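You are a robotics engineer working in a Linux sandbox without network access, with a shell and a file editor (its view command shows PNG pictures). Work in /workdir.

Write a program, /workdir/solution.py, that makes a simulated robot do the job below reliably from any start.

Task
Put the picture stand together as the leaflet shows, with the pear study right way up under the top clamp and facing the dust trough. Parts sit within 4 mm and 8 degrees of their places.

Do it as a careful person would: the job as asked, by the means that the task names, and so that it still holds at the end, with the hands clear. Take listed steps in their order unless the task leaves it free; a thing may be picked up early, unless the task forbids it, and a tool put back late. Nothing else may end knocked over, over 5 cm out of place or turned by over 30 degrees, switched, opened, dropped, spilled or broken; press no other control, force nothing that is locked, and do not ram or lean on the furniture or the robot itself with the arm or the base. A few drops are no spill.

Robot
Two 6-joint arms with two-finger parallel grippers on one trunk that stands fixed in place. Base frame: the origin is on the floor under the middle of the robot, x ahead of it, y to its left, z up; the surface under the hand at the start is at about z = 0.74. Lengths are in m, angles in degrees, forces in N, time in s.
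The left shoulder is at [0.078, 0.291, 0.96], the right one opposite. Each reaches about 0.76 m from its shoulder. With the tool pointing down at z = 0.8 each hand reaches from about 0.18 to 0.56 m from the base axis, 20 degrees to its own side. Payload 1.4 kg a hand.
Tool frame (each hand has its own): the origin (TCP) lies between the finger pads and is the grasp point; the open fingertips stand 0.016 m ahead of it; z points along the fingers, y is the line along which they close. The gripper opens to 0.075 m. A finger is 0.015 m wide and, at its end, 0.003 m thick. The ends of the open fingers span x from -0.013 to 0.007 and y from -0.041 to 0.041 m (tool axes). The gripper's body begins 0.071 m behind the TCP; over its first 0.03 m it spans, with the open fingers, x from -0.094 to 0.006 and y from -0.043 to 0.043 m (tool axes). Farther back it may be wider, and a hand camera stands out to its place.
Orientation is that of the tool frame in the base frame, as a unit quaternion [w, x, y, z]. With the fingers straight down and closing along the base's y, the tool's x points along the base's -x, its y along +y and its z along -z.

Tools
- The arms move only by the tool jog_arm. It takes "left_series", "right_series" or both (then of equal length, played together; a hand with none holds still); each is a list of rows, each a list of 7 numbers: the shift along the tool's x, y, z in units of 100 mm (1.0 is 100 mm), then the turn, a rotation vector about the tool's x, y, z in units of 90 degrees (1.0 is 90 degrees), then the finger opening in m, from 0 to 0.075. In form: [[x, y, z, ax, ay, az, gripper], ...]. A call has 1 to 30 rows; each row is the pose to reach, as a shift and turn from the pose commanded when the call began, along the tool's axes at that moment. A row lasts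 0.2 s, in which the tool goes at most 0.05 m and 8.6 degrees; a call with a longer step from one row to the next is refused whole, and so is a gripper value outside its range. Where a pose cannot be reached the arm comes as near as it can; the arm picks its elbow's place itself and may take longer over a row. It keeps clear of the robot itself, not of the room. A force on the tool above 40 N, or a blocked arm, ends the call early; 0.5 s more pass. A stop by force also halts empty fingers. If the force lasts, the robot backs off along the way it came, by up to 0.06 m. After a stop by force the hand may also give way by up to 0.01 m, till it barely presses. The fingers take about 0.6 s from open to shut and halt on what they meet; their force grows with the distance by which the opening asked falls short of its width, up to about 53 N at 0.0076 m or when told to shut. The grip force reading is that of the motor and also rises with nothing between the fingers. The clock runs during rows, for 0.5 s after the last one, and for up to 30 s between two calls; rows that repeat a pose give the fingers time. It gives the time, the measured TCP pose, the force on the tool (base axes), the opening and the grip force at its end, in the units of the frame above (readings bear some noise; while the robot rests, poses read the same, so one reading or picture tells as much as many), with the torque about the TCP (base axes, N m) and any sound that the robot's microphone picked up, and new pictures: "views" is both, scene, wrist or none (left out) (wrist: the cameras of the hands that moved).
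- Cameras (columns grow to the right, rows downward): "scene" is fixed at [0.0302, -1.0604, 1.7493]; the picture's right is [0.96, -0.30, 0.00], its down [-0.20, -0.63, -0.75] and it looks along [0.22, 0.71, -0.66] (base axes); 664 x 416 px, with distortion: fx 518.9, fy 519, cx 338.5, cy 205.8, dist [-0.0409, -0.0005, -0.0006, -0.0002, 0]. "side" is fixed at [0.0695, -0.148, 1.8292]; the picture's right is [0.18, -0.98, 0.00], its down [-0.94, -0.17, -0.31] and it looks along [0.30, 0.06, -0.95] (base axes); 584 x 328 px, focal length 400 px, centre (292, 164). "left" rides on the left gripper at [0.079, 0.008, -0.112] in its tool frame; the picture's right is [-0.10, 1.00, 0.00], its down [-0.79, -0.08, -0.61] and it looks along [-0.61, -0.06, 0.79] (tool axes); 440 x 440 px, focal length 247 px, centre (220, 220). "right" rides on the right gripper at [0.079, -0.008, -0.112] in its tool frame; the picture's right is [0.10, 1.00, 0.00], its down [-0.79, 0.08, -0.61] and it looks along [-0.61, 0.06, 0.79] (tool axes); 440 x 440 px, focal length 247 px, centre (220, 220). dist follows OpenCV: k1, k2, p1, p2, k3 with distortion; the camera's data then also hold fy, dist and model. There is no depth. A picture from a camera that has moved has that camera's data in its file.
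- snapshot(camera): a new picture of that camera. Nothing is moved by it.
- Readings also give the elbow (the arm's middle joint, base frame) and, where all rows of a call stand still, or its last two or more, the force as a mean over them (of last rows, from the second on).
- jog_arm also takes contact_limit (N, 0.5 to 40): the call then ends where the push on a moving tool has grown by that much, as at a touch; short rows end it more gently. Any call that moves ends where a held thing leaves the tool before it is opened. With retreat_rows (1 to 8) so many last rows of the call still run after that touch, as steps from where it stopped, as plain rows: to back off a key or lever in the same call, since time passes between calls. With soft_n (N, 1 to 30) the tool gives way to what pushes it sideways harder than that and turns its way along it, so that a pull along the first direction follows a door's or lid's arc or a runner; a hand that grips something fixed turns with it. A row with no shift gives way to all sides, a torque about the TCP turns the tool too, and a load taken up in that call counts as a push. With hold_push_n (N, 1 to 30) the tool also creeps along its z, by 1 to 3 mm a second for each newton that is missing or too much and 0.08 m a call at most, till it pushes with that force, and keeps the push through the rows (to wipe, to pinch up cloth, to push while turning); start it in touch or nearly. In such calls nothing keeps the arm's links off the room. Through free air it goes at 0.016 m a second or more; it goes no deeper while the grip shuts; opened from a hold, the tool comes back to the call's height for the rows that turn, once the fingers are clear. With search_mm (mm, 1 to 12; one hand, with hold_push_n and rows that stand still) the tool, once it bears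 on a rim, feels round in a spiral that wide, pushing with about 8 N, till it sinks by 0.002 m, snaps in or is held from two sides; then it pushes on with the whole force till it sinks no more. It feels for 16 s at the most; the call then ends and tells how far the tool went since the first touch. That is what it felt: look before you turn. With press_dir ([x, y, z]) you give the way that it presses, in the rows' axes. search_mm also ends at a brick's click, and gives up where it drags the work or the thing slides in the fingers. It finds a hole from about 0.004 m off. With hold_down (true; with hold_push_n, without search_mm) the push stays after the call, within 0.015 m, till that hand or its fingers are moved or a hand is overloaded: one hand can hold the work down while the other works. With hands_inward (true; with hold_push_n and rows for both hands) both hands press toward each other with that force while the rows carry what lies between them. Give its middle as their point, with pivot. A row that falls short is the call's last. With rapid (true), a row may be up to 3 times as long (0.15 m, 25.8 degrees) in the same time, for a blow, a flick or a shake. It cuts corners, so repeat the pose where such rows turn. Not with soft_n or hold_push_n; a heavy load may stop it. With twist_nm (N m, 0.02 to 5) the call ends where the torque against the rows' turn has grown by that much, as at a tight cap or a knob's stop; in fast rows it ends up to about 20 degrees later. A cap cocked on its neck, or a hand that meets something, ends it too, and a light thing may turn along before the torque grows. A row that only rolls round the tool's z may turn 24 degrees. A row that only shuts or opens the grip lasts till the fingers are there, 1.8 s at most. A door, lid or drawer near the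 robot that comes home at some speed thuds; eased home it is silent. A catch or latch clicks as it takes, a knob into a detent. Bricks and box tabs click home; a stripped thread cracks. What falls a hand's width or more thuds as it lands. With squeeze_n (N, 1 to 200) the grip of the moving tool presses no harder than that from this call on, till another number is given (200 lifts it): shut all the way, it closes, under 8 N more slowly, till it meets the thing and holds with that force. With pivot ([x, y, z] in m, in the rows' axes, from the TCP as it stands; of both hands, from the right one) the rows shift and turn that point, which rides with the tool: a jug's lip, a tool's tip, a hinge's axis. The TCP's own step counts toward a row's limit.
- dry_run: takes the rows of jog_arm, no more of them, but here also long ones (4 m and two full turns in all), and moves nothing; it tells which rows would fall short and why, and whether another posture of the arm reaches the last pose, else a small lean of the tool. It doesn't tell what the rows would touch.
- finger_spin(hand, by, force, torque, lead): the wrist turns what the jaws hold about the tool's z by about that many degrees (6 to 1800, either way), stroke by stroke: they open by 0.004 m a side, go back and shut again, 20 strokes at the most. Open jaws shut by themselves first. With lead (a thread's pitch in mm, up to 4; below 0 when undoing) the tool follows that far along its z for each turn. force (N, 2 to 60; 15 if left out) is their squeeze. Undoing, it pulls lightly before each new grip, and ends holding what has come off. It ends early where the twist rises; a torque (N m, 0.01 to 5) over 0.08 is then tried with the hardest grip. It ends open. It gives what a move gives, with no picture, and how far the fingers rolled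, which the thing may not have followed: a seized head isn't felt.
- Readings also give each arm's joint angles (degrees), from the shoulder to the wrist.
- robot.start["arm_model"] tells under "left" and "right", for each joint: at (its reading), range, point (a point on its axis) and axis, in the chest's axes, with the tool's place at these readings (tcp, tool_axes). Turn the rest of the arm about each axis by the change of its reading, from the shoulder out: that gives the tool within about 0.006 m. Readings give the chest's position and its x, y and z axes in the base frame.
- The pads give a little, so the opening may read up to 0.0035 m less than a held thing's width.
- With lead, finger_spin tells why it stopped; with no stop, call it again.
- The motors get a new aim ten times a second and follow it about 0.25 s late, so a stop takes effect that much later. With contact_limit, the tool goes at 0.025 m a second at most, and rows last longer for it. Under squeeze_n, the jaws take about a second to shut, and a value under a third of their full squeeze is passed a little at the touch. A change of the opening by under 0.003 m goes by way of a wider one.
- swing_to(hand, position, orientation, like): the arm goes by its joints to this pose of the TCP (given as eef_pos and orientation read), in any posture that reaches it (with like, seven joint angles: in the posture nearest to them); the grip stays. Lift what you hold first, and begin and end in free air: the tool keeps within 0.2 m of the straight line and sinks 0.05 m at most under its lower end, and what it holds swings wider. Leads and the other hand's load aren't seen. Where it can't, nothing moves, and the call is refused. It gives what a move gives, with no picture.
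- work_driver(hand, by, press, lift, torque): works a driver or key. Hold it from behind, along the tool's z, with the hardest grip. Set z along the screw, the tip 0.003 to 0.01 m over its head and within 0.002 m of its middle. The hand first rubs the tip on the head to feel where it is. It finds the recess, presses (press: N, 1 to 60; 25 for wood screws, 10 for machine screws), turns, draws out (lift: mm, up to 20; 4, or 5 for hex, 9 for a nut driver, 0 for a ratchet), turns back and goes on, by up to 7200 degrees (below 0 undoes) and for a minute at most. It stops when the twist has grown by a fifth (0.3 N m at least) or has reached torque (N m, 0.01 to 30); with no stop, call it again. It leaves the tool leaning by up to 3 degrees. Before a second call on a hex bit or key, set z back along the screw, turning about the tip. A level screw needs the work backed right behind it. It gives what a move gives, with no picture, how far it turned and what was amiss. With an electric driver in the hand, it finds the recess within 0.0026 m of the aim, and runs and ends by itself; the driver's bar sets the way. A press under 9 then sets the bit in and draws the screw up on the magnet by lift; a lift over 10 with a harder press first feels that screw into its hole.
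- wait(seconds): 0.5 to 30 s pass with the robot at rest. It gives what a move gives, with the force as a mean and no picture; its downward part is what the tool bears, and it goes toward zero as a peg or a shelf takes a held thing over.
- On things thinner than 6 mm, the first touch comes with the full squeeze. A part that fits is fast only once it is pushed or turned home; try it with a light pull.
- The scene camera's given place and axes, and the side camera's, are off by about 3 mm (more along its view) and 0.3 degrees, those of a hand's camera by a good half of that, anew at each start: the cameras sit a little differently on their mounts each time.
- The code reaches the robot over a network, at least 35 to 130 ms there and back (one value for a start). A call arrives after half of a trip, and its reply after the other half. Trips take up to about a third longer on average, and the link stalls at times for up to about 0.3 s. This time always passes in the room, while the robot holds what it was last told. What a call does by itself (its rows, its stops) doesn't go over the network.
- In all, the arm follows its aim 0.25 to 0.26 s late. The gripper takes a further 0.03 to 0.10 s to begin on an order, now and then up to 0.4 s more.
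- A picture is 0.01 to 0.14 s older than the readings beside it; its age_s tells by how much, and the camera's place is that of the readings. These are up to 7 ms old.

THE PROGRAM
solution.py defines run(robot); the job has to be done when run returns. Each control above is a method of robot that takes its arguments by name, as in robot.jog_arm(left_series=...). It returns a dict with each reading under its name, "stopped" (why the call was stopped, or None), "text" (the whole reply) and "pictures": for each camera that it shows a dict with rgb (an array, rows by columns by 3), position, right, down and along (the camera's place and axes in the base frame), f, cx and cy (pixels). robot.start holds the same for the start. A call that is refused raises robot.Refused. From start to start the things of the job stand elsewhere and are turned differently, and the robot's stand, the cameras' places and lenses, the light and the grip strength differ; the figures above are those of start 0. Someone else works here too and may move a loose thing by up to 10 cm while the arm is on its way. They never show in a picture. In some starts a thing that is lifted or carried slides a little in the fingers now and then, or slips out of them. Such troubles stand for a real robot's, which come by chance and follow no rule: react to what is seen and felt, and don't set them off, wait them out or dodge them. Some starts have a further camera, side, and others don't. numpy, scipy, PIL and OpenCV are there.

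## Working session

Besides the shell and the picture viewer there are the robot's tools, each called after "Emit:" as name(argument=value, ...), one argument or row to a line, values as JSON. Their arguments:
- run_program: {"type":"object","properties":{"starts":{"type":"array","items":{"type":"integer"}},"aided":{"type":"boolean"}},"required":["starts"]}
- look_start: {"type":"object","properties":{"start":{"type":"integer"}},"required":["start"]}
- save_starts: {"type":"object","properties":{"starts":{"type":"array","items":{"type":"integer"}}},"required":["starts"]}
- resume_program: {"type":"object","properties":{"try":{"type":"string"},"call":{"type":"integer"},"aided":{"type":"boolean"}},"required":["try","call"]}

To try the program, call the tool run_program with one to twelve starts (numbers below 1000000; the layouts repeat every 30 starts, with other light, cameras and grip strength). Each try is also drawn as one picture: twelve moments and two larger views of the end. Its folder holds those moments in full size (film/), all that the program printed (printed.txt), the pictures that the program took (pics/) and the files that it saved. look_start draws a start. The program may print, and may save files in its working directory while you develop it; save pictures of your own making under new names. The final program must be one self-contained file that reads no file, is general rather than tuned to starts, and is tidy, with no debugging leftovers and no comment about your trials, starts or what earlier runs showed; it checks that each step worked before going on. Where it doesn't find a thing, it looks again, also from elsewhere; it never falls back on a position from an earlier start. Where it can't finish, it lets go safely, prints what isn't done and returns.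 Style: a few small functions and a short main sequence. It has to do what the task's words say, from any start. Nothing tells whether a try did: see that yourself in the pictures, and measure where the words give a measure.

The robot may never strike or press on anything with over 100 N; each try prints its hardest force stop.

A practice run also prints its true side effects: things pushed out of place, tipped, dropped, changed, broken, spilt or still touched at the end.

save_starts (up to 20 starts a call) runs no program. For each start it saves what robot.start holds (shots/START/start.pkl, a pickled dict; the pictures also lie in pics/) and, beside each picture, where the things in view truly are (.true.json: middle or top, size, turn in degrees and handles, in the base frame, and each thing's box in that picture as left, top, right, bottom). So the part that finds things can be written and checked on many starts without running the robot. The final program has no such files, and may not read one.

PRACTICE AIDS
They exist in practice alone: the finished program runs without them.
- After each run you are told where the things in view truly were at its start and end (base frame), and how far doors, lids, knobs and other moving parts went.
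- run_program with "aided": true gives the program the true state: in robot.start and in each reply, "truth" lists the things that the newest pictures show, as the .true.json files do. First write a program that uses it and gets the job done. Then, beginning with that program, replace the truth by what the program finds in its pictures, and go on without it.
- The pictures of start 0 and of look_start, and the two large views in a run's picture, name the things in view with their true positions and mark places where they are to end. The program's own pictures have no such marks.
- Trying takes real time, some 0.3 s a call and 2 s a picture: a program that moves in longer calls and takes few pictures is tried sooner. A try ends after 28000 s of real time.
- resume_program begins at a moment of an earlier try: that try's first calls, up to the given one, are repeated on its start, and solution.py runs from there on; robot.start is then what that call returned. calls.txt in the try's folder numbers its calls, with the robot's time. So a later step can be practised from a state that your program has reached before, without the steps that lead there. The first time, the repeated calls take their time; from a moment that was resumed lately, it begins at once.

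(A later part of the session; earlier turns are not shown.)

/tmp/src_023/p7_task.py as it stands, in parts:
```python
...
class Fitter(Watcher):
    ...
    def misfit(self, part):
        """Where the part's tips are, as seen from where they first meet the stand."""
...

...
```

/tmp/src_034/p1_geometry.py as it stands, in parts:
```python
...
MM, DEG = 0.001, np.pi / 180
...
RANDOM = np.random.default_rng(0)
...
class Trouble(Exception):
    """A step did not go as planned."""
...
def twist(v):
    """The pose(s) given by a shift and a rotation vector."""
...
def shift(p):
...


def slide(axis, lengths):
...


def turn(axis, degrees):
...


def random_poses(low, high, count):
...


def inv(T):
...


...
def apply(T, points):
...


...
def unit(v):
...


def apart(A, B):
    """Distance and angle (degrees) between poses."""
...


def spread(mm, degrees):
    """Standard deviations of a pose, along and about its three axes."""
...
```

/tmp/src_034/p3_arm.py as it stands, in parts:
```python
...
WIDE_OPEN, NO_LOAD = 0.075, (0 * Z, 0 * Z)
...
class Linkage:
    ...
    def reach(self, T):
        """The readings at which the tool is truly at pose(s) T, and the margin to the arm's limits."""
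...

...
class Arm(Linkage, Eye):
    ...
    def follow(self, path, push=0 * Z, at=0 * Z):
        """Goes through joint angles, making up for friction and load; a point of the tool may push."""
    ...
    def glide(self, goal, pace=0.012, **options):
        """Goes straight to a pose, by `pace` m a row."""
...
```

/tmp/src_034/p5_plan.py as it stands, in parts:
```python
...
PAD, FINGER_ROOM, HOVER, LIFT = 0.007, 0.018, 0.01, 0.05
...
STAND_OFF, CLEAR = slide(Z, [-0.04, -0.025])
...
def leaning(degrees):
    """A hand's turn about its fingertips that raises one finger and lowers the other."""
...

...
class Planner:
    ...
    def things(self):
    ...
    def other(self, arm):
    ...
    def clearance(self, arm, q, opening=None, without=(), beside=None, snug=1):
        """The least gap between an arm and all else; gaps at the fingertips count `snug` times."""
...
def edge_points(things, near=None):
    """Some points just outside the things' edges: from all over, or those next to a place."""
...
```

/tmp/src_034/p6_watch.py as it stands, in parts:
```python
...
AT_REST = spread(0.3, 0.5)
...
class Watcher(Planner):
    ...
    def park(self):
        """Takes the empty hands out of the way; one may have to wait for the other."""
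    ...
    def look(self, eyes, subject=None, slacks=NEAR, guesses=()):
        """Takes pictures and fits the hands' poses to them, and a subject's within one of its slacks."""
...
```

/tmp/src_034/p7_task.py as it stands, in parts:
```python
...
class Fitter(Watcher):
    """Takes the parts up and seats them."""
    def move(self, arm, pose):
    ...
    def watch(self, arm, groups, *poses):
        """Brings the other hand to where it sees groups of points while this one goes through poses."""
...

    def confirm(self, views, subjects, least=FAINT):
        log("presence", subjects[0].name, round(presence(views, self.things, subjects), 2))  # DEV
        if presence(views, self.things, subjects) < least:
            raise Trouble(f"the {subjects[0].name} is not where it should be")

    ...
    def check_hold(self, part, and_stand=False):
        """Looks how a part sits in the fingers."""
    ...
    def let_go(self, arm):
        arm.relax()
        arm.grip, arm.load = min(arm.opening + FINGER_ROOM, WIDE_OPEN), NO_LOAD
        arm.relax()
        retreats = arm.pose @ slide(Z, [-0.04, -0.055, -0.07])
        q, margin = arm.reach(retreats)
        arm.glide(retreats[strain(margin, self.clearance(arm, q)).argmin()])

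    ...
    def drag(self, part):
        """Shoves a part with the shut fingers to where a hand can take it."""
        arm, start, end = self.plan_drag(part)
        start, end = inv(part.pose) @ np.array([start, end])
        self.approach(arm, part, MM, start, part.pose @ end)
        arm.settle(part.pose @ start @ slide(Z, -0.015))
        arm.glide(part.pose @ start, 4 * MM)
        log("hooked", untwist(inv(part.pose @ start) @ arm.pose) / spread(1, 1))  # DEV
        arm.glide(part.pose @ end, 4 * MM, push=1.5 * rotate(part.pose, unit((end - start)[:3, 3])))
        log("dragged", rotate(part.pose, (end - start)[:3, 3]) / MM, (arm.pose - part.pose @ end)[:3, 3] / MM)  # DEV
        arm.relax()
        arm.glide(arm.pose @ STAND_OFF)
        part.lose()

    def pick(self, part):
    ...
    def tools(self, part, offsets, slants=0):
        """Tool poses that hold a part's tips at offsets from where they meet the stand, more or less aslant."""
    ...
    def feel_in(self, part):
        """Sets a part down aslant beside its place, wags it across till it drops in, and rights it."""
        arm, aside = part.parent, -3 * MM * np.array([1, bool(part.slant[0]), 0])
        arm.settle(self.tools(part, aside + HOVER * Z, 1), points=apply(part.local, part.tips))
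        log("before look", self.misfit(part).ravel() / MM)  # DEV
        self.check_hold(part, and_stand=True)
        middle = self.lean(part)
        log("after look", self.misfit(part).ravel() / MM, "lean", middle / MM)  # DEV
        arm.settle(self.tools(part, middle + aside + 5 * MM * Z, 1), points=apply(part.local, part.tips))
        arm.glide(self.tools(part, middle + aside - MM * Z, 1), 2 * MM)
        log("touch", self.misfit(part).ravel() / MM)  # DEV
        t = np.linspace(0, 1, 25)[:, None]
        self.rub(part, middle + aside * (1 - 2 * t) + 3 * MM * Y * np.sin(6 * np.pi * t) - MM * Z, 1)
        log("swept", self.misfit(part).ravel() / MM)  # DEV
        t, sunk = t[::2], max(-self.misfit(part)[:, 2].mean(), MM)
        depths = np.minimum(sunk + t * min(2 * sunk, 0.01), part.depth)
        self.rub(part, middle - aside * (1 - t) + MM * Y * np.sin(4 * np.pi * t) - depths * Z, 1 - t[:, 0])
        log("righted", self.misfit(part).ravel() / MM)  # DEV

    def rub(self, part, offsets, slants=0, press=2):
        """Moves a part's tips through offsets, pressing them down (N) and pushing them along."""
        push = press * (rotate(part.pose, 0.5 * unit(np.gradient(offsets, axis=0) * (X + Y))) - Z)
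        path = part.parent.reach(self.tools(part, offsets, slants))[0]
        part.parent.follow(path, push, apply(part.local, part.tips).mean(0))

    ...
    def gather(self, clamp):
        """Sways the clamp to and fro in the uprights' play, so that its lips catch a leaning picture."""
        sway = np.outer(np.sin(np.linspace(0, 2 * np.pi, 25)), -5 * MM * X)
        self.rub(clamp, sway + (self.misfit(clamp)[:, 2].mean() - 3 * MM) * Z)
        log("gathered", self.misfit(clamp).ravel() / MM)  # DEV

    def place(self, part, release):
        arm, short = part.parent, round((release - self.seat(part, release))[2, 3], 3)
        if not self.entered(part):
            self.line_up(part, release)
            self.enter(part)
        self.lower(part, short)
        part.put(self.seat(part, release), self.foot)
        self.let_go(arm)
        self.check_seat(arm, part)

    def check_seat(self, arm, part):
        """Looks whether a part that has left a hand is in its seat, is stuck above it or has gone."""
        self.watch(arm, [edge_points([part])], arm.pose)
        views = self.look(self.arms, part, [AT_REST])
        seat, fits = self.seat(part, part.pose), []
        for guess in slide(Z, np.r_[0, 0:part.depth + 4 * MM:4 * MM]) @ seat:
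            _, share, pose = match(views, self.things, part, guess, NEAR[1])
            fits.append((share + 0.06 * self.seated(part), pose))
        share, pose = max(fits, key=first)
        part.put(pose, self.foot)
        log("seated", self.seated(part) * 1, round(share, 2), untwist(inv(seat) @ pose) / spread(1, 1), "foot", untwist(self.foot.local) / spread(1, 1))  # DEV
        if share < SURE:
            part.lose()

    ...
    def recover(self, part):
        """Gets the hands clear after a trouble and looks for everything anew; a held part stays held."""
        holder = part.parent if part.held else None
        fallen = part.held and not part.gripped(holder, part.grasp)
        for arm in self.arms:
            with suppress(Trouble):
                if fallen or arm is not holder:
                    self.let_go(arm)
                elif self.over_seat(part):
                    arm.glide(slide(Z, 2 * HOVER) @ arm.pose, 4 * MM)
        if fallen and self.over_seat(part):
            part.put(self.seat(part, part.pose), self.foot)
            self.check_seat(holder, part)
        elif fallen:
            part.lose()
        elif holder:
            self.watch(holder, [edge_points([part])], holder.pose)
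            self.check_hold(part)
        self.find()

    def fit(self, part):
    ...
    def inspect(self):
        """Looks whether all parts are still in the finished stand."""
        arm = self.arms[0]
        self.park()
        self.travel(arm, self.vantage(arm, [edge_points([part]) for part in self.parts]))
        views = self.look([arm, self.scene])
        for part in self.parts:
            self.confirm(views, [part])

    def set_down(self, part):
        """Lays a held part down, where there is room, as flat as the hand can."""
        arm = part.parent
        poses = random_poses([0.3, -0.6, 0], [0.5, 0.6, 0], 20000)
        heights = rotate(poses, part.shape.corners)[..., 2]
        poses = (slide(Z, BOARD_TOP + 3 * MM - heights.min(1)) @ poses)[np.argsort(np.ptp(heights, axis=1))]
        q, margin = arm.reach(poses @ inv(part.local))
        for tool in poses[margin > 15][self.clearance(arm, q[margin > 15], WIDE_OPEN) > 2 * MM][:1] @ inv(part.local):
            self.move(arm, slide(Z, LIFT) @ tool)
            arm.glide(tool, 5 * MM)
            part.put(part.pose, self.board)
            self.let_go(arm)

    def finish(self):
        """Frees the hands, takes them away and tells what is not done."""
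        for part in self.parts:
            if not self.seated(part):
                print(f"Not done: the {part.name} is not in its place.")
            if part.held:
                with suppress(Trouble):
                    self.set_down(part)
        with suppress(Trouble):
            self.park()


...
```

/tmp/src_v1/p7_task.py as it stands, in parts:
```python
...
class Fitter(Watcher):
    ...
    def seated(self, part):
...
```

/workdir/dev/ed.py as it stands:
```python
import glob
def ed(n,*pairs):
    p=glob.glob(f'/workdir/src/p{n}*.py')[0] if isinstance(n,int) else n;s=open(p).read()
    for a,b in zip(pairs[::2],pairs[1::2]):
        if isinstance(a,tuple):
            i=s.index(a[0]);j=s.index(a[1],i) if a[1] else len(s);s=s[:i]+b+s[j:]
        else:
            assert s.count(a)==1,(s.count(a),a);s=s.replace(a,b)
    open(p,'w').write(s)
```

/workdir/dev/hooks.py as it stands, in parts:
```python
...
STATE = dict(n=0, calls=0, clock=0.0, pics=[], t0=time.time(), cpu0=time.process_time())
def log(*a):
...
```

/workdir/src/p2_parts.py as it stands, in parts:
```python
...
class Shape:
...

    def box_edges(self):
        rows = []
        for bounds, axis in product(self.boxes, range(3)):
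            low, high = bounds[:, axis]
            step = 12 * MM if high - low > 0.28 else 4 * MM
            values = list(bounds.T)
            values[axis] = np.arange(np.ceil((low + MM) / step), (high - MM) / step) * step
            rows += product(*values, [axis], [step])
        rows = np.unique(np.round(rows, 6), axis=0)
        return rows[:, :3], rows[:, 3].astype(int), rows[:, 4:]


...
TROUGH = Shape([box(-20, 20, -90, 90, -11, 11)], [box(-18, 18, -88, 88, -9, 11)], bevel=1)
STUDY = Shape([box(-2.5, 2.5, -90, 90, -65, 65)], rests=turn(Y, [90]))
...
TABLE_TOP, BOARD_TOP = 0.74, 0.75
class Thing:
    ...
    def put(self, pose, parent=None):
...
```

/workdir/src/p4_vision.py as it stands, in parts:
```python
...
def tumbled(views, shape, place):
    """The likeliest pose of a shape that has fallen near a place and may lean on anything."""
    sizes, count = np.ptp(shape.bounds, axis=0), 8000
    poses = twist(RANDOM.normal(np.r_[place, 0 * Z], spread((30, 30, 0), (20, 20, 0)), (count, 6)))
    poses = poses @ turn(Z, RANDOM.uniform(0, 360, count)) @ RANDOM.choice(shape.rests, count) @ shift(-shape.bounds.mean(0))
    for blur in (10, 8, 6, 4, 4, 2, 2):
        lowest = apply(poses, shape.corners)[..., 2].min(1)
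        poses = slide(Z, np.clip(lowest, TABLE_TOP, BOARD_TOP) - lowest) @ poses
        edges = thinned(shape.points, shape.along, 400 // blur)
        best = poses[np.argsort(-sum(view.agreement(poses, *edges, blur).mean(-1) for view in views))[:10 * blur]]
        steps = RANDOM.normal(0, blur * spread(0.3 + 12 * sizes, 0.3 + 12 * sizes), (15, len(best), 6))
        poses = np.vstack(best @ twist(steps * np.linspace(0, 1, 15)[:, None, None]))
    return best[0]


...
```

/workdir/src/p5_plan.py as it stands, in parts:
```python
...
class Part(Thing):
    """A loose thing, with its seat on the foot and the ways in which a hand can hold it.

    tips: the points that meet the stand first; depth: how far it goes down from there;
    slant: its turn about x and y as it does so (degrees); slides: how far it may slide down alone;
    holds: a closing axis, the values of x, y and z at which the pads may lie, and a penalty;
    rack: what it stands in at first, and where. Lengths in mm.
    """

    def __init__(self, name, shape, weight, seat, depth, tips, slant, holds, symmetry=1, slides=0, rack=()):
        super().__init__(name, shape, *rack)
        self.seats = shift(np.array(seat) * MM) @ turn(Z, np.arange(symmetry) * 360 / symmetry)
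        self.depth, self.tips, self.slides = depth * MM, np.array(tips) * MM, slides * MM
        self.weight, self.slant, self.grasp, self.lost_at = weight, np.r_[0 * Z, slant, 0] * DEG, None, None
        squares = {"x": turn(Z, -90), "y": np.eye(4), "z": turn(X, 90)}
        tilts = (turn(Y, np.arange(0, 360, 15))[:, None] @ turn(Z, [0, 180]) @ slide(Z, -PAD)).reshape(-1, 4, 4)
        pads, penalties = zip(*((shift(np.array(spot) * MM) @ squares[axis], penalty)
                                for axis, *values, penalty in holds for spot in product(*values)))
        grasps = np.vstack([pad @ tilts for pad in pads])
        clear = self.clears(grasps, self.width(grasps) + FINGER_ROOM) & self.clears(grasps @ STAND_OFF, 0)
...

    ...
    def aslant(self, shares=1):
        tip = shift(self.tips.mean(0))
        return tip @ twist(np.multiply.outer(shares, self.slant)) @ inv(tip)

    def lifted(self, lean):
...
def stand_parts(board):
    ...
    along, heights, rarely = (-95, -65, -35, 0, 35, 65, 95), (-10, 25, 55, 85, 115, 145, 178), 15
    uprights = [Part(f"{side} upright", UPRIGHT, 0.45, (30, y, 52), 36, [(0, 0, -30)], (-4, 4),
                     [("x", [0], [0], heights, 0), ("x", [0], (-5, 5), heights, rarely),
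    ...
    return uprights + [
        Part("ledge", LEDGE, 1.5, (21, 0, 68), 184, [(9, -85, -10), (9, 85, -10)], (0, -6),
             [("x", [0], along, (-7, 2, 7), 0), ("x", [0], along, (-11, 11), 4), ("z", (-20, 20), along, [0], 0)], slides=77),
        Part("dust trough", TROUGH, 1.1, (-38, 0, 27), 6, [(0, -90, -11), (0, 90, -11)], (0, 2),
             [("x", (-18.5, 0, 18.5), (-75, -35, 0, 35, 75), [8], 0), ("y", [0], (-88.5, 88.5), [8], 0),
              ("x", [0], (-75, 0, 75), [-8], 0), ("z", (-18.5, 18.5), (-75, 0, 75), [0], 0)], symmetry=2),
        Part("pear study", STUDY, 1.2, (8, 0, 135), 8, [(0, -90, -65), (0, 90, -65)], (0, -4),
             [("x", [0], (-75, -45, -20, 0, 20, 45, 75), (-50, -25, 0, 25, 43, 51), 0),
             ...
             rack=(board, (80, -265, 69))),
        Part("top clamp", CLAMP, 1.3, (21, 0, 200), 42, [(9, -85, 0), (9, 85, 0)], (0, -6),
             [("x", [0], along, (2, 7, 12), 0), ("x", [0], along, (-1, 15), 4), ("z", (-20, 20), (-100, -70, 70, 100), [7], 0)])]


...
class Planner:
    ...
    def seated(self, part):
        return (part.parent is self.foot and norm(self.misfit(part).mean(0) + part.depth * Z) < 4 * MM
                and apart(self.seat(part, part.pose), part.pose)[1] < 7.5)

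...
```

View /workdir/pics/a.png

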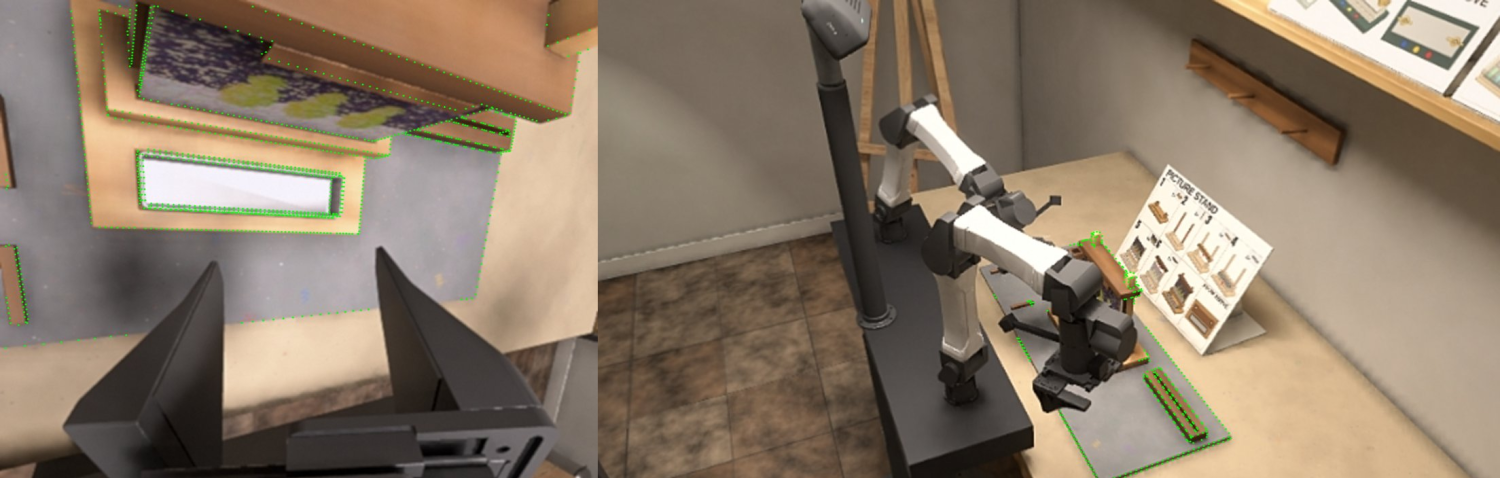

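```bash
cd /workdir/dev && python3 - <<'E'
from ed import ed
ed(5,"""    slant: its turn about x and y as it does so (degrees); slides: how far it may slide down alone;
    holds: a closing axis, the values of x, y and z at which the pads may lie, and a penalty;
    rack: what it stands in at first, and where. Lengths in mm.
""","""    slant, aside: its turn about x and y (degrees) and its shift along them as it meets the stand;
    holds: a closing axis, the values of x, y and z at which the pads may lie, and a penalty;
    slides: how far it may slide down alone; rack: what it stands in at first, and where. Lengths in mm.
""",
"tips, slant, holds, symmetry","tips, slant, aside, holds, symmetry",
"""        self.weight, self.slant, self.grasp, self.lost_at = weight, np.r_[0 * Z, slant, 0] * DEG, None, None
""","""        self.slant, self.aside = np.r_[0 * Z, slant, 0] * DEG, np.r_[aside, 0] * MM
        self.toe = self.tips[-1] if slant[0] else self.tips.mean(0)
        self.weight, self.grasp, self.lost_at = weight, None, None
""",
"""        tip = shift(self.tips.mean(0))
        return tip @ twist(np.multiply.outer(shares, self.slant)) @ inv(tip)
""","""        return shift(self.toe) @ twist(np.multiply.outer(shares, self.slant)) @ shift(-self.toe)

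    def tipped(self, degrees):
        return shift(self.toe) @ turn(Y, degrees) @ shift(-self.toe)
""",
"[(0, 0, -30)], (-4, 4),","[(0, 0, -30)], (-4, 4), (-3, -3),",
"(9, 85, -10)], (0, -6),","(9, 85, -10)], (0, -6), (-3, 0),",
"(0, 90, -11)], (0, 2),","(0, 90, -11)], (-1, 2), (-3, -3),",
"(0, 90, -65)], (0, -4),","(0, 90, -65)], (-2.5, -1), (0, -9),",
"(9, 85, 0)], (0, -6),","(9, 85, 0)], (0, -6), (-3, 0),",
"                and apart(self.seat(part, part.pose), part.pose)[1] < 7.5)","                and apart(self.seat(part, part.pose), part.pose)[1] < (2.3 if part.shape is STUDY else 7.5))")
ed(7,"""        retreats = arm.pose @ slide(Z, [-0.04, -0.055, -0.07])
""","""        arm.glide(arm.pose @ STAND_OFF)
        retreats = arm.pose @ np.array([np.eye(4), *CLEAR @ leaning([-16, -8, 0, 8, 16])])
""",
"""    def confirm(self, views""","""    def surround(self, things):
        \"\"\"Brings the empty hands, the nearer one first, to where they see the things from two sides.\"\"\"
        for arm in sorted(self.arms, key=lambda arm: apart(arm.pose, things[0].pose)[0]):
            if arm.grip:
                self.watch(self.other(arm), [edge_points([thing]) for thing in things], self.other(arm).pose)

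    def confirm(self, views""",
"        arm, aside = part.parent, -3 * MM * np.array([1, bool(part.slant[0]), 0])\n",
"""        arm, aside = part.parent, part.aside
        beyond, wag = -3 * MM * np.sign(aside), MM * np.cross(unit(aside), Z)
""",
"middle + aside * (1 - 2 * t) + 3 * MM * Y * np.sin(6 * np.pi * t) - MM * Z, 1)","middle + aside * (1 - t) + beyond * t + 3 * wag * np.sin(6 * np.pi * t) - MM * Z, 1)",
"max(-self.misfit(part)[:, 2].mean(), MM)","max((self.tools(part, 0 * Z, 1) @ part.local - part.pose)[2, 3], MM)",
"middle - aside * (1 - t) + MM * Y * np.sin(4 * np.pi * t)","middle + beyond * (1 - t) + wag * np.sin(4 * np.pi * t)",
"part.parent.follow(path, push, apply(part.local, part.tips).mean(0))","part.parent.follow(path, push, apply(part.local, part.toe)[0])",
("        self.check_seat(arm, part)\n\n    def check_seat","            _, share, pose = match"),
'''        self.check_seat(part)

    def check_seat(self, part):
        """Looks whether a part that has left a hand is in its seat, has tipped, is stuck above it or has gone."""
        self.surround([part])
        views = self.look(self.arms, part, [AT_REST])
        seat, fits = self.seat(part, part.pose), []
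        for guess in [*slide(Z, np.arange(0, part.depth + 4 * MM, 4 * MM)) @ seat, *seat @ part.tipped([0, -3.5, 3.5, -7])]:
''',
"self.check_seat(holder, part)","self.check_seat(part)",
('''        """Sways the clamp to and fro''',"        sway = np.outer"),
'''        """Sways the clamp so that its lips catch the picture; makes way for a picture that has tipped too far."""
        self.check_seat(study := self.parts[-2])
        if not self.seated(study):
            clamp.parent.glide(self.tools(clamp, 3 * HOVER * Z), 4 * MM)
            self.set_down(clamp)
            self.fit(study)
            raise Trouble(f"the {study.name} had tipped")
''',
("        arm = self.arms[0]\n        self.park()\n","        for part in self.parts:\n            self.confirm"),
"""        self.surround(self.parts)
        views = self.look(self.arms)
""",
("        for tool in poses[margin > 15]","    def finish"),
"""        tools = poses[margin > 15][self.clearance(arm, q[margin > 15], WIDE_OPEN) > 2 * MM] @ inv(part.local)
        if not len(tools):
            raise Trouble(f"there is no room to lay the {part.name} down")
        self.move(arm, slide(Z, LIFT) @ tools[0])
        arm.glide(tools[0], 5 * MM)
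        part.put(part.pose, self.board)
        self.let_go(arm)

""",
"""        arm = part.parent
        poses = random_poses([0.3, -0.6, 0]""","""        arm = part.parent
        self.park()
        poses = random_poses([0.3, -0.6, 0]""")
E
cd .. && sed -n '/def check_seat/,/def step/p;/def gather/,/def place/p;/def inspect/,/def finish/p' src/p7_task.py
```

```text
    def gather(self, clamp):
        """Sways the clamp so that its lips catch the picture; makes way for a picture that has tipped too far."""
        self.check_seat(study := self.parts[-2])
        if not self.seated(study):
            clamp.parent.glide(self.tools(clamp, 3 * HOVER * Z), 4 * MM)
            self.set_down(clamp)
            self.fit(study)
            raise Trouble(f"the {study.name} had tipped")
        sway = np.outer(np.sin(np.linspace(0, 2 * np.pi, 25)), -5 * MM * X)
        self.rub(clamp, sway + (self.misfit(clamp)[:, 2].mean() - 3 * MM) * Z)
        log("gathered", self.misfit(clamp).ravel() / MM)  # DEV

    def place(self, part, release):
    def check_seat(self, part):
        """Looks whether a part that has left a hand is in its seat, has tipped, is stuck above it or has gone."""
        self.surround([part])
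        views = self.look(self.arms, part, [AT_REST])
        seat, fits = self.seat(part, part.pose), []
        for guess in [*slide(Z, np.arange(0, part.depth + 4 * MM, 4 * MM)) @ seat, *seat @ part.tipped([0, -3.5, 3.5, -7])]:
            _, share, pose = match(views, self.things, part, guess, NEAR[1])
            fits.append((share + 0.06 * self.seated(part), pose))
        share, pose = max(fits, key=first)
        part.put(pose, self.foot)
        log("seated", self.seated(part) * 1, round(share, 2), untwist(inv(seat) @ pose) / spread(1, 1), "foot", untwist(self.foot.local) / spread(1, 1))  # DEV
        if share < SURE:
            part.lose()

    def step(self, part):
    def inspect(self):
        """Looks whether all parts are still in the finished stand."""
        self.surround(self.parts)
        views = self.look(self.arms)
        for part in self.parts:
            self.confirm(views, [part])

    def set_down(self, part):
        """Lays a held part down, where there is room, as flat as the hand can."""
        arm = part.parent
        self.park()
        poses = random_poses([0.3, -0.6, 0], [0.5, 0.6, 0], 20000)
        heights = rotate(poses, part.shape.corners)[..., 2]
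        poses = (slide(Z, BOARD_TOP + 3 * MM - heights.min(1)) @ poses)[np.argsort(np.ptp(heights, axis=1))]
        q, margin = arm.reach(poses @ inv(part.local))
        tools = poses[margin > 15][self.clearance(arm, q[margin > 15], WIDE_OPEN) > 2 * MM] @ inv(part.local)
        if not len(tools):
            raise Trouble(f"there is no room to lay the {part.name} down")
        self.move(arm, slide(Z, LIFT) @ tools[0])
        arm.glide(tools[0], 5 * MM)
        part.put(part.pose, self.board)
        self.let_go(arm)

    def finish(self):
```

```bash
cd /workdir/dev && python3 - <<'E'
from ed import ed
ed(7,("        arm = part.parent\n        self.park()\n        poses = random_poses","        if not len(tools)"),
"""        arm, count = part.parent, 20000
        self.park()
        tilts = np.linspace(0, 1, count)[:, None] ** 2 * RANDOM.normal(size=(count, 3))
        poses = part.shape.laid(np.c_[RANDOM.uniform([0.33, -0.5, 0], [0.48, 0.5, 0], (count, 3)), tilts])
        tools = slide(Z, BOARD_TOP + HOVER - part.shape.lowest(poses)) @ poses @ inv(part.local)
        q, margin = arm.reach(tools)
        tools = tools[margin > 15][self.clearance(arm, q[margin > 15], WIDE_OPEN) > 0.9 * HOVER]
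""","        arm.glide(tools[0], 5 * MM)\n","        arm.glide(slide(Z, -HOVER) @ tools[0], 5 * MM)\n")
ed(2,"    def box_edges(self):",'''    def laid(self, twists):
        """Poses with the middle at given places and tilts, lying any way up and round."""
        headings, rests = turn(Z, RANDOM.uniform(0, 360, len(twists))), RANDOM.choice(self.rests, len(twists))
        return twist(twists) @ headings @ rests @ shift(-self.bounds.mean(0))

    def lowest(self, poses):
        return apply(poses, self.corners)[..., 2].min(-1)

    def box_edges(self):''')
ed(4,("    sizes, count = np.ptp(shape.bounds","        poses = slide(Z, np.clip(lowest"),
"""    sizes = np.ptp(shape.bounds, axis=0)
    poses = shape.laid(RANDOM.normal(np.r_[place, 0 * Z], spread((30, 30, 0), (20, 20, 0)), (8000, 6)))
    for blur in (10, 8, 6, 4, 4, 2, 2):
        lowest = shape.lowest(poses)
""")
E
cd .. && ./build.py resume 035_start106 487
```

```text
resume at call 487
1789 lines
```

Emit:
resume_program(
  try="035_start106",
  call=487,
  aided=true,
)

```text
start 106: the program ran to its end; ended at 982 s after 258 calls; force stops 0; side effects: none; picture: runs/036_start106/film.png
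truly, at the start (base frame, m): square upright middle [0.518, 0.26, 0.864], turned -90.0 degrees; square upright middle [0.518, 0.17, 0.864], turned -90.0 degrees; grooved ledge middle [0.258, -0.029, 0.759], turned -82.0 degrees; small pear study middle [0.493, -0.315, 0.819], turned -90.0 degrees; top clamp middle [0.413, 0.21, 0.768], turned -90.0 degrees; dust trough middle [0.306, -0.33, 0.761], turned 75.0 degrees; stand foot middle [0.433, -0.05, 0.779], turned -90.0 degrees; picture stand work board middle [0.413, -0.05, 0.76], turned -90.0 degrees
truly, at the end (base frame, m): square upright middle [0.463, 0.035, 0.882], turned -90.0 degrees; square upright middle [0.463, -0.135, 0.882], turned -90.0 degrees; grooved ledge middle [0.454, -0.049, 0.818], turned -90.0 degrees; small pear study middle [0.441, -0.048, 0.883], turned -90.0 degrees; top clamp middle [0.454, -0.051, 0.949], turned -90.0 degrees; dust trough middle [0.394, -0.051, 0.776], turned -90.0 degrees
Looking again: the pear study had tipped.
```

```bash
cd /workdir && W=130 X="orient|match|before look|look [0-9]|in hand|facing|presence foot|grasp error" dev/l 036_start106 487 | head -50
cat > dev/x_feel.py <<'E'

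_enter = Fitter.enter
def enter(self, part):
    for _ in range({TROUGH: 2, STUDY: 3}.get(part.shape, 0) if not STATE.get(part.name) else 0):
        STATE[part.name] = True
        self.feel_in(part)
        self.check_hold(part)
        log("seen", self.misfit(part).ravel() / MM)
        part.parent.glide(self.tools(part, 0.012 * Z), 5 * MM)
    _enter(self, part)
Fitter.enter = enter
E
EXP=dev/x_feel.py ./build.py dev
```

```text
[487 0s] ========= top clamp state 487 real 715
[487 0s] placing cost 1.9404
[498 673s] presence top clamp 0.72
[509 679s] presence top clamp 0.65
[509 679s] after look [-5.6 -0.5  8.7 -3.7 -0.5  8.5] lean [ 0.5 -0.3  0.0]
[513 682s] touch [-2.4 -0.0  0.6 -2.9 -0.1  0.4]
[515 688s] swept [ 1.7  5.1 -8.8  0.2  5.1 -4.7]
[517 692s] righted [  1.4   4.5 -23.0   0.2   4.5 -19.2]
[520 693s] presence top clamp 0.6
[520 693s] seen [  0.1   3.6 -21.1  -1.0   3.6 -17.8] [1.1 0.0 0.4]
[522 696s] down [ -0.7   2.5 -27.2  -1.3   2.5 -28.9] wanted -42
[536 715s] seated 0 0.74 [-4.9 -0.9  0.1  0.6 -5.0 -0.3] foot [19.9 -0.0 -1.0 -0.1 -0.5  0.3]
[554 743s] ========= pear study state 554 real 845
[554 743s] approach 3.8 right pad[0, 0, 51] z[-0.0, 0.5, -0.87] x[0.0, -0.87, -0.5] lean 0
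[569 766s] presence pear study 0.58
[579 772s] closed 0.0044 [-0.7 -0.7 -1.4  0.0  0.1 -0.1]
[581 774s] ========= pear study state 581 real 875
[581 774s] placing cost 2.8565
[583 775s] down [ 1.8 -0.7 -9.1  2.6 -0.7 -9.6] wanted -8
[598 791s] seated 1 0.86 [-0.3  0.9  0.1  0.3  0.2 -0.3] foot [19.9 -0.1 -1.3 -0.4 -0.2  0.0]
[598 791s] TROUBLE the pear study had tipped
[646 850s] presence [('foot', 0.67), (' clamp', 0.23)]
[646 850s] identify top clamp [('', 86, 0.83), 55] [399.8 418.2 756.1  -0.4   0.9 105.2]
[646 850s] ========= top clamp state 646 real 952
[646 850s] approach 2.4 left pad[0, 0, 12] z[0.0, -0.71, -0.71] x[-0.0, 0.71, -0.71] lean 0
[659 877s] presence top clamp 0.74
[667 884s] closed 0.0495 [-0.3 -0.2 -0.3  0.0 -0.1  0.4]
[674 888s] presence top clamp 0.71
[674 888s] ========= top clamp state 674 real 981
[674 888s] placing cost 1.9048
[689 917s] presence top clamp 0.66
[698 922s] presence top clamp 0.67
[698 922s] after look [-2.4  1.2  6.5 -3.4  1.2  8.6] lean [ 0.4 -0.7 -0.0]
[708 928s] touch [-3.0 -1.1  0.8 -2.8 -1.1  0.0]
[710 934s] swept [  0.9   5.3 -11.8  -0.7   5.2  -6.7]
[712 938s] righted [  0.2   5.2 -26.6  -1.7   5.2 -22.3]
[715 939s] presence top clamp 0.63
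[715 939s] seen [ -1.1   3.8 -25.8  -2.1   3.8 -22.3] [1.2 0.7 0.4]
[717 942s] down [  0.5  -0.9 -39.3   0.4  -0.9 -39.9] wanted -42
[732 957s] seated 1 0.81 [ 0.0 -0.5  0.3 -0.1  4.8  0.1] foot [20.5  0.1 -1.1 -0.1  0.1  0.2]
[739 968s] presence right upright 0.64
[739 968s] presence left upright 0.62
[739 968s] presence ledge 0.74
[739 968s] presence dust trough 0.6
[739 968s] presence pear study 0.6
[739 968s] presence top clamp 0.65
[745 982s] end rss 381 cpu 30.7149 real 1071.7401
1800 lines
```

Emit:
run_program(
  starts=[110,111,112,113,114,115,116,117,118,119],
  aided=true,
)

```text
start 110: the program ran to its end; ended at 1139 s after 870 calls; force stops 0; side effects: none; picture: runs/037_start110/film.png
truly, at the start (base frame, m): square upright middle [0.568, 0.11, 0.864], turned -90.0 degrees; square upright middle [0.568, 0.02, 0.864], turned -90.0 degrees; grooved ledge middle [0.382, 0.171, 0.765], turned 83.0 degrees; small pear study middle [0.543, -0.465, 0.819], turned -90.0 degrees; top clamp middle [0.463, 0.06, 0.768], turned -90.0 degrees; dust trough middle [0.352, -0.378, 0.761], turned -87.0 degrees; stand foot middle [0.483, -0.2, 0.779], turned -90.0 degrees; picture stand work board middle [0.463, -0.2, 0.76], turned -90.0 degrees
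truly, at the end (base frame, m): square upright middle [0.516, -0.114, 0.882], turned -91.0 degrees; square upright middle [0.514, -0.285, 0.882], turned -91.0 degrees; grooved ledge middle [0.505, -0.2, 0.818], turned -91.0 degrees; small pear study middle [0.492, -0.2, 0.883], turned -91.0 degrees; top clamp middle [0.506, -0.199, 0.949], turned -90.0 degrees; dust trough middle [0.446, -0.199, 0.776], turned 90.0 degrees

start 111: the program ran to its end; ended at 1022 s after 763 calls; force stops 0; side effects: none; picture: runs/037_start111/film.png
truly, at the start (base frame, m): square upright middle [0.518, 0.06, 0.864], turned -90.0 degrees; square upright middle [0.518, -0.03, 0.864], turned -90.0 degrees; grooved ledge middle [0.245, -0.101, 0.756], turned 90.0 degrees; small pear study middle [0.493, -0.515, 0.819], turned -90.0 degrees; top clamp middle [0.413, 0.01, 0.768], turned -90.0 degrees; dust trough middle [0.293, -0.576, 0.761], turned -114.0 degrees; picture stand work board middle [0.413, -0.25, 0.76], turned -90.0 degrees; stand foot middle [0.433, -0.25, 0.779], turned -90.0 degrees
truly, at the end (base frame, m): square upright middle [0.463, -0.165, 0.882], turned -90.0 degrees; square upright middle [0.464, -0.335, 0.882], turned -90.0 degrees; grooved ledge middle [0.454, -0.25, 0.818], turned -90.0 degrees; small pear study middle [0.441, -0.251, 0.883], turned -90.0 degrees; top clamp middle [0.454, -0.25, 0.949], turned -90.0 degrees; dust trough middle [0.394, -0.25, 0.776], turned 90.0 degrees; picture stand work board middle [0.413, -0.25, 0.76], turned -90.0 degrees; stand foot middle [0.433, -0.25, 0.779], turned -90.0 degrees

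start 112: the program ran to its end; ended at 1494 s after 1091 calls; force stops 0; side effects: none; picture: runs/037_start112/film.png
truly, at the start (base frame, m): square upright middle [0.518, 0.16, 0.864], turned -90.0 degrees; square upright middle [0.518, 0.07, 0.864], turned -90.0 degrees; grooved ledge middle [0.251, 0.061, 0.758], turned 83.0 degrees; small pear study middle [0.493, -0.415, 0.819], turned -90.0 degrees; top clamp middle [0.413, 0.11, 0.768], turned -90.0 degrees; dust trough middle [0.27, -0.462, 0.761], turned 98.0 degrees; stand foot middle [0.433, -0.15, 0.779], turned -90.0 degrees; picture stand work board middle [0.413, -0.15, 0.76], turned -90.0 degrees
truly, at the end (base frame, m): square upright middle [0.463, -0.065, 0.882], turned -90.0 degrees; square upright middle [0.463, -0.235, 0.882], turned -90.0 degrees; grooved ledge middle [0.453, -0.15, 0.818], turned -90.0 degrees; small pear study middle [0.44, -0.151, 0.883], turned -90.0 degrees; top clamp middle [0.454, -0.15, 0.949], turned -90.0 degrees; dust trough middle [0.394, -0.15, 0.776], turned -90.0 degrees
Looking again: the ledge is not where it should be.
Looking again: stopped in row 9 (left hand): the held thing left the tool; the commanded pose is now the measured one.
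Looking again: the ledge has slid far in the fingers.

start 113: the program ran to its end; ended at 1434 s after 1174 calls; force stops 0; side effects: none; picture: runs/037_start113/film.png
truly, at the start (base frame, m): square upright middle [0.568, 0.11, 0.864], turned -90.0 degrees; square upright middle [0.568, 0.02, 0.864], turned -90.0 degrees; grooved ledge middle [0.358, 0.15, 0.767], turned 112.0 degrees; small pear study middle [0.543, -0.465, 0.819], turned -90.0 degrees; top clamp middle [0.526, 0.186, 0.762], turned -94.0 degrees; dust trough middle [0.361, -0.362, 0.761], turned -1.0 degrees; stand foot middle [0.483, -0.2, 0.779], turned -90.0 degrees; picture stand work board middle [0.463, -0.2, 0.76], turned -90.0 degrees
truly, at the end (base frame, m): square upright middle [0.515, -0.115, 0.882], turned -90.0 degrees; square upright middle [0.514, -0.285, 0.882], turned -90.0 degrees; grooved ledge middle [0.504, -0.201, 0.818], turned -90.0 degrees; small pear study middle [0.491, -0.2, 0.883], turned -90.0 degrees; top clamp middle [0.505, -0.201, 0.949], turned -90.0 degrees; dust trough middle [0.446, -0.2, 0.776], turned 89.0 degrees
Looking again: a straight move is out of reach.
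Looking again: a straight move is out of reach.
Looking again: a straight move is out of reach.

start 114: the program ran to its end; ended at 1022 s after 748 calls; force stops 0; side effects: none; picture: runs/037_start114/film.png
truly, at the start (base frame, m): square upright middle [0.518, 0.11, 0.864], turned -90.0 degrees; square upright middle [0.518, 0.02, 0.864], turned -90.0 degrees; grooved ledge middle [0.286, 0.136, 0.768], turned 98.0 degrees; small pear study middle [0.493, -0.465, 0.819], turned -90.0 degrees; top clamp middle [0.413, 0.06, 0.768], turned -90.0 degrees; dust trough middle [0.38, -0.469, 0.761], turned -90.0 degrees; picture stand work board middle [0.413, -0.2, 0.76], turned -90.0 degrees; stand foot middle [0.433, -0.2, 0.779], turned -90.0 degrees
truly, at the end (base frame, m): square upright middle [0.463, -0.115, 0.882], turned -180.0 degrees; square upright middle [0.463, -0.285, 0.882], turned -90.0 degrees; grooved ledge middle [0.453, -0.2, 0.818], turned -90.0 degrees; small pear study middle [0.44, -0.2, 0.883], turned -90.0 degrees; top clamp middle [0.454, -0.2, 0.949], turned -90.0 degrees; dust trough middle [0.396, -0.199, 0.776], turned 90.0 degrees

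start 115: the program ran to its end; ended at 1079 s after 892 calls; force stops 0; side effects: none; picture: runs/037_start115/film.png
truly, at the start (base frame, m): square upright middle [0.568, 0.16, 0.864], turned -90.0 degrees; square upright middle [0.568, 0.07, 0.864], turned -90.0 degrees; grooved ledge middle [0.319, 0.128, 0.763], turned 94.0 degrees; small pear study middle [0.543, -0.415, 0.819], turned -90.0 degrees; top clamp middle [0.442, 0.123, 0.768], turned -90.0 degrees; dust trough middle [0.368, -0.466, 0.761], turned -136.0 degrees; stand foot middle [0.483, -0.15, 0.779], turned -90.0 degrees; picture stand work board middle [0.463, -0.15, 0.76], turned -90.0 degrees
truly, at the end (base frame, m): square upright middle [0.514, -0.065, 0.882], turned -90.0 degrees; square upright middle [0.514, -0.235, 0.882], turned -90.0 degrees; grooved ledge middle [0.504, -0.15, 0.818], turned -90.0 degrees; small pear study middle [0.491, -0.149, 0.883], turned -90.0 degrees; top clamp middle [0.505, -0.149, 0.949], turned -90.0 degrees; dust trough middle [0.445, -0.152, 0.779], turned -90.0 degrees

start 116: the program ran to its end; ended at 1281 s after 1011 calls; force stops 0; side effects: none; picture: runs/037_start116/film.png
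truly, at the start (base frame, m): square upright middle [0.518, 0.21, 0.864], turned -90.0 degrees; square upright middle [0.518, 0.12, 0.864], turned -90.0 degrees; grooved ledge middle [0.267, 0.177, 0.764], turned 72.0 degrees; small pear study middle [0.493, -0.365, 0.819], turned -90.0 degrees; top clamp middle [0.413, 0.16, 0.768], turned -90.0 degrees; dust trough middle [0.368, -0.425, 0.761], turned 69.0 degrees; picture stand work board middle [0.413, -0.1, 0.76], turned -90.0 degrees; stand foot middle [0.433, -0.1, 0.779], turned -90.0 degrees
truly, at the end (base frame, m): square upright middle [0.463, -0.015, 0.882], turned -90.0 degrees; square upright middle [0.463, -0.185, 0.882], turned -90.0 degrees; grooved ledge middle [0.453, -0.1, 0.818], turned -90.0 degrees; small pear study middle [0.44, -0.1, 0.883], turned -90.0 degrees; top clamp middle [0.454, -0.099, 0.949], turned -90.0 degrees; dust trough middle [0.394, -0.1, 0.776], turned -90.0 degrees
Looking again: stopped in row 9 (left hand): the held thing left the tool; the commanded pose is now the measured one.

start 117: the program ran to its end; ended at 914 s after 682 calls; force stops 0; side effects: none; picture: runs/037_start117/film.png
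truly, at the start (base frame, m): square upright middle [0.568, 0.21, 0.864], turned -90.0 degrees; square upright middle [0.568, 0.12, 0.864], turned -90.0 degrees; grooved ledge middle [0.353, 0.198, 0.766], turned -85.0 degrees; small pear study middle [0.543, -0.365, 0.819], turned -90.0 degrees; top clamp middle [0.463, 0.16, 0.768], turned -90.0 degrees; dust trough middle [0.323, -0.399, 0.761], turned 113.0 degrees; stand foot middle [0.483, -0.1, 0.779], turned -90.0 degrees; picture stand work board middle [0.463, -0.1, 0.76], turned -90.0 degrees
truly, at the end (base frame, m): square upright middle [0.513, -0.014, 0.882], turned -90.0 degrees; square upright middle [0.513, -0.184, 0.882], turned -90.0 degrees; grooved ledge middle [0.503, -0.099, 0.818], turned -90.0 degrees; small pear study middle [0.491, -0.099, 0.883], turned -90.0 degrees; top clamp middle [0.505, -0.098, 0.949], turned -90.0 degrees; dust trough middle [0.444, -0.1, 0.776], turned -90.0 degrees

start 118: the program ran to its end; ended at 930 s after 704 calls; force stops 0; side effects: none; picture: runs/037_start118/film.png
truly, at the start (base frame, m): square upright middle [0.518, 0.26, 0.864], turned -90.0 degrees; square upright middle [0.518, 0.17, 0.864], turned -90.0 degrees; grooved ledge middle [0.307, 0.224, 0.768], turned -100.0 degrees; small pear study middle [0.493, -0.315, 0.819], turned -90.0 degrees; top clamp middle [0.448, 0.291, 0.767], turned 93.0 degrees; dust trough middle [0.316, -0.326, 0.761], turned 124.0 degrees; picture stand work board middle [0.413, -0.05, 0.76], turned -90.0 degrees; stand foot middle [0.433, -0.05, 0.779], turned -90.0 degrees; leaflet middle [0.728, -0.02, 0.873], turned -104.0 degrees
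truly, at the end (base frame, m): square upright middle [0.462, 0.035, 0.882], turned -90.0 degrees; square upright middle [0.463, -0.135, 0.882], turned -90.0 degrees; grooved ledge middle [0.453, -0.05, 0.818], turned -90.0 degrees; small pear study middle [0.44, -0.051, 0.883], turned -90.0 degrees; top clamp middle [0.453, -0.05, 0.949], turned -90.0 degrees; dust trough middle [0.395, -0.05, 0.776], turned -90.0 degrees

start 119: the program ran to its end; ended at 1813 s after 1398 calls; force stops 0; side effects: none; picture: runs/037_start119/film.png
truly, at the start (base frame, m): square upright middle [0.518, 0.16, 0.864], turned -90.0 degrees; square upright middle [0.518, 0.07, 0.864], turned -90.0 degrees; grooved ledge middle [0.313, 0.11, 0.768], turned -90.0 degrees; small pear study middle [0.493, -0.415, 0.819], turned -90.0 degrees; top clamp middle [0.413, 0.11, 0.768], turned -90.0 degrees; dust trough middle [0.354, -0.498, 0.761], turned -13.0 degrees; picture stand work board middle [0.413, -0.15, 0.76], turned -90.0 degrees; stand foot middle [0.433, -0.15, 0.779], turned -90.0 degrees
truly, at the end (base frame, m): square upright middle [0.462, -0.066, 0.882], turned -180.0 degrees; square upright middle [0.463, -0.236, 0.882], turned -90.0 degrees; grooved ledge middle [0.453, -0.151, 0.818], turned -90.0 degrees; small pear study middle [0.44, -0.152, 0.883], turned -90.0 degrees; top clamp middle [0.454, -0.15, 0.949], turned -90.0 degrees; dust trough middle [0.393, -0.152, 0.776], turned -90.0 degrees
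Looking again: stopped in row 8 (right hand): the held thing left the tool; the commanded pose is now the measured one.
Looking again: the dust trough does not go in.
Looking again: the pear study does not go in.
Looking again: the pear study does not go in.
```

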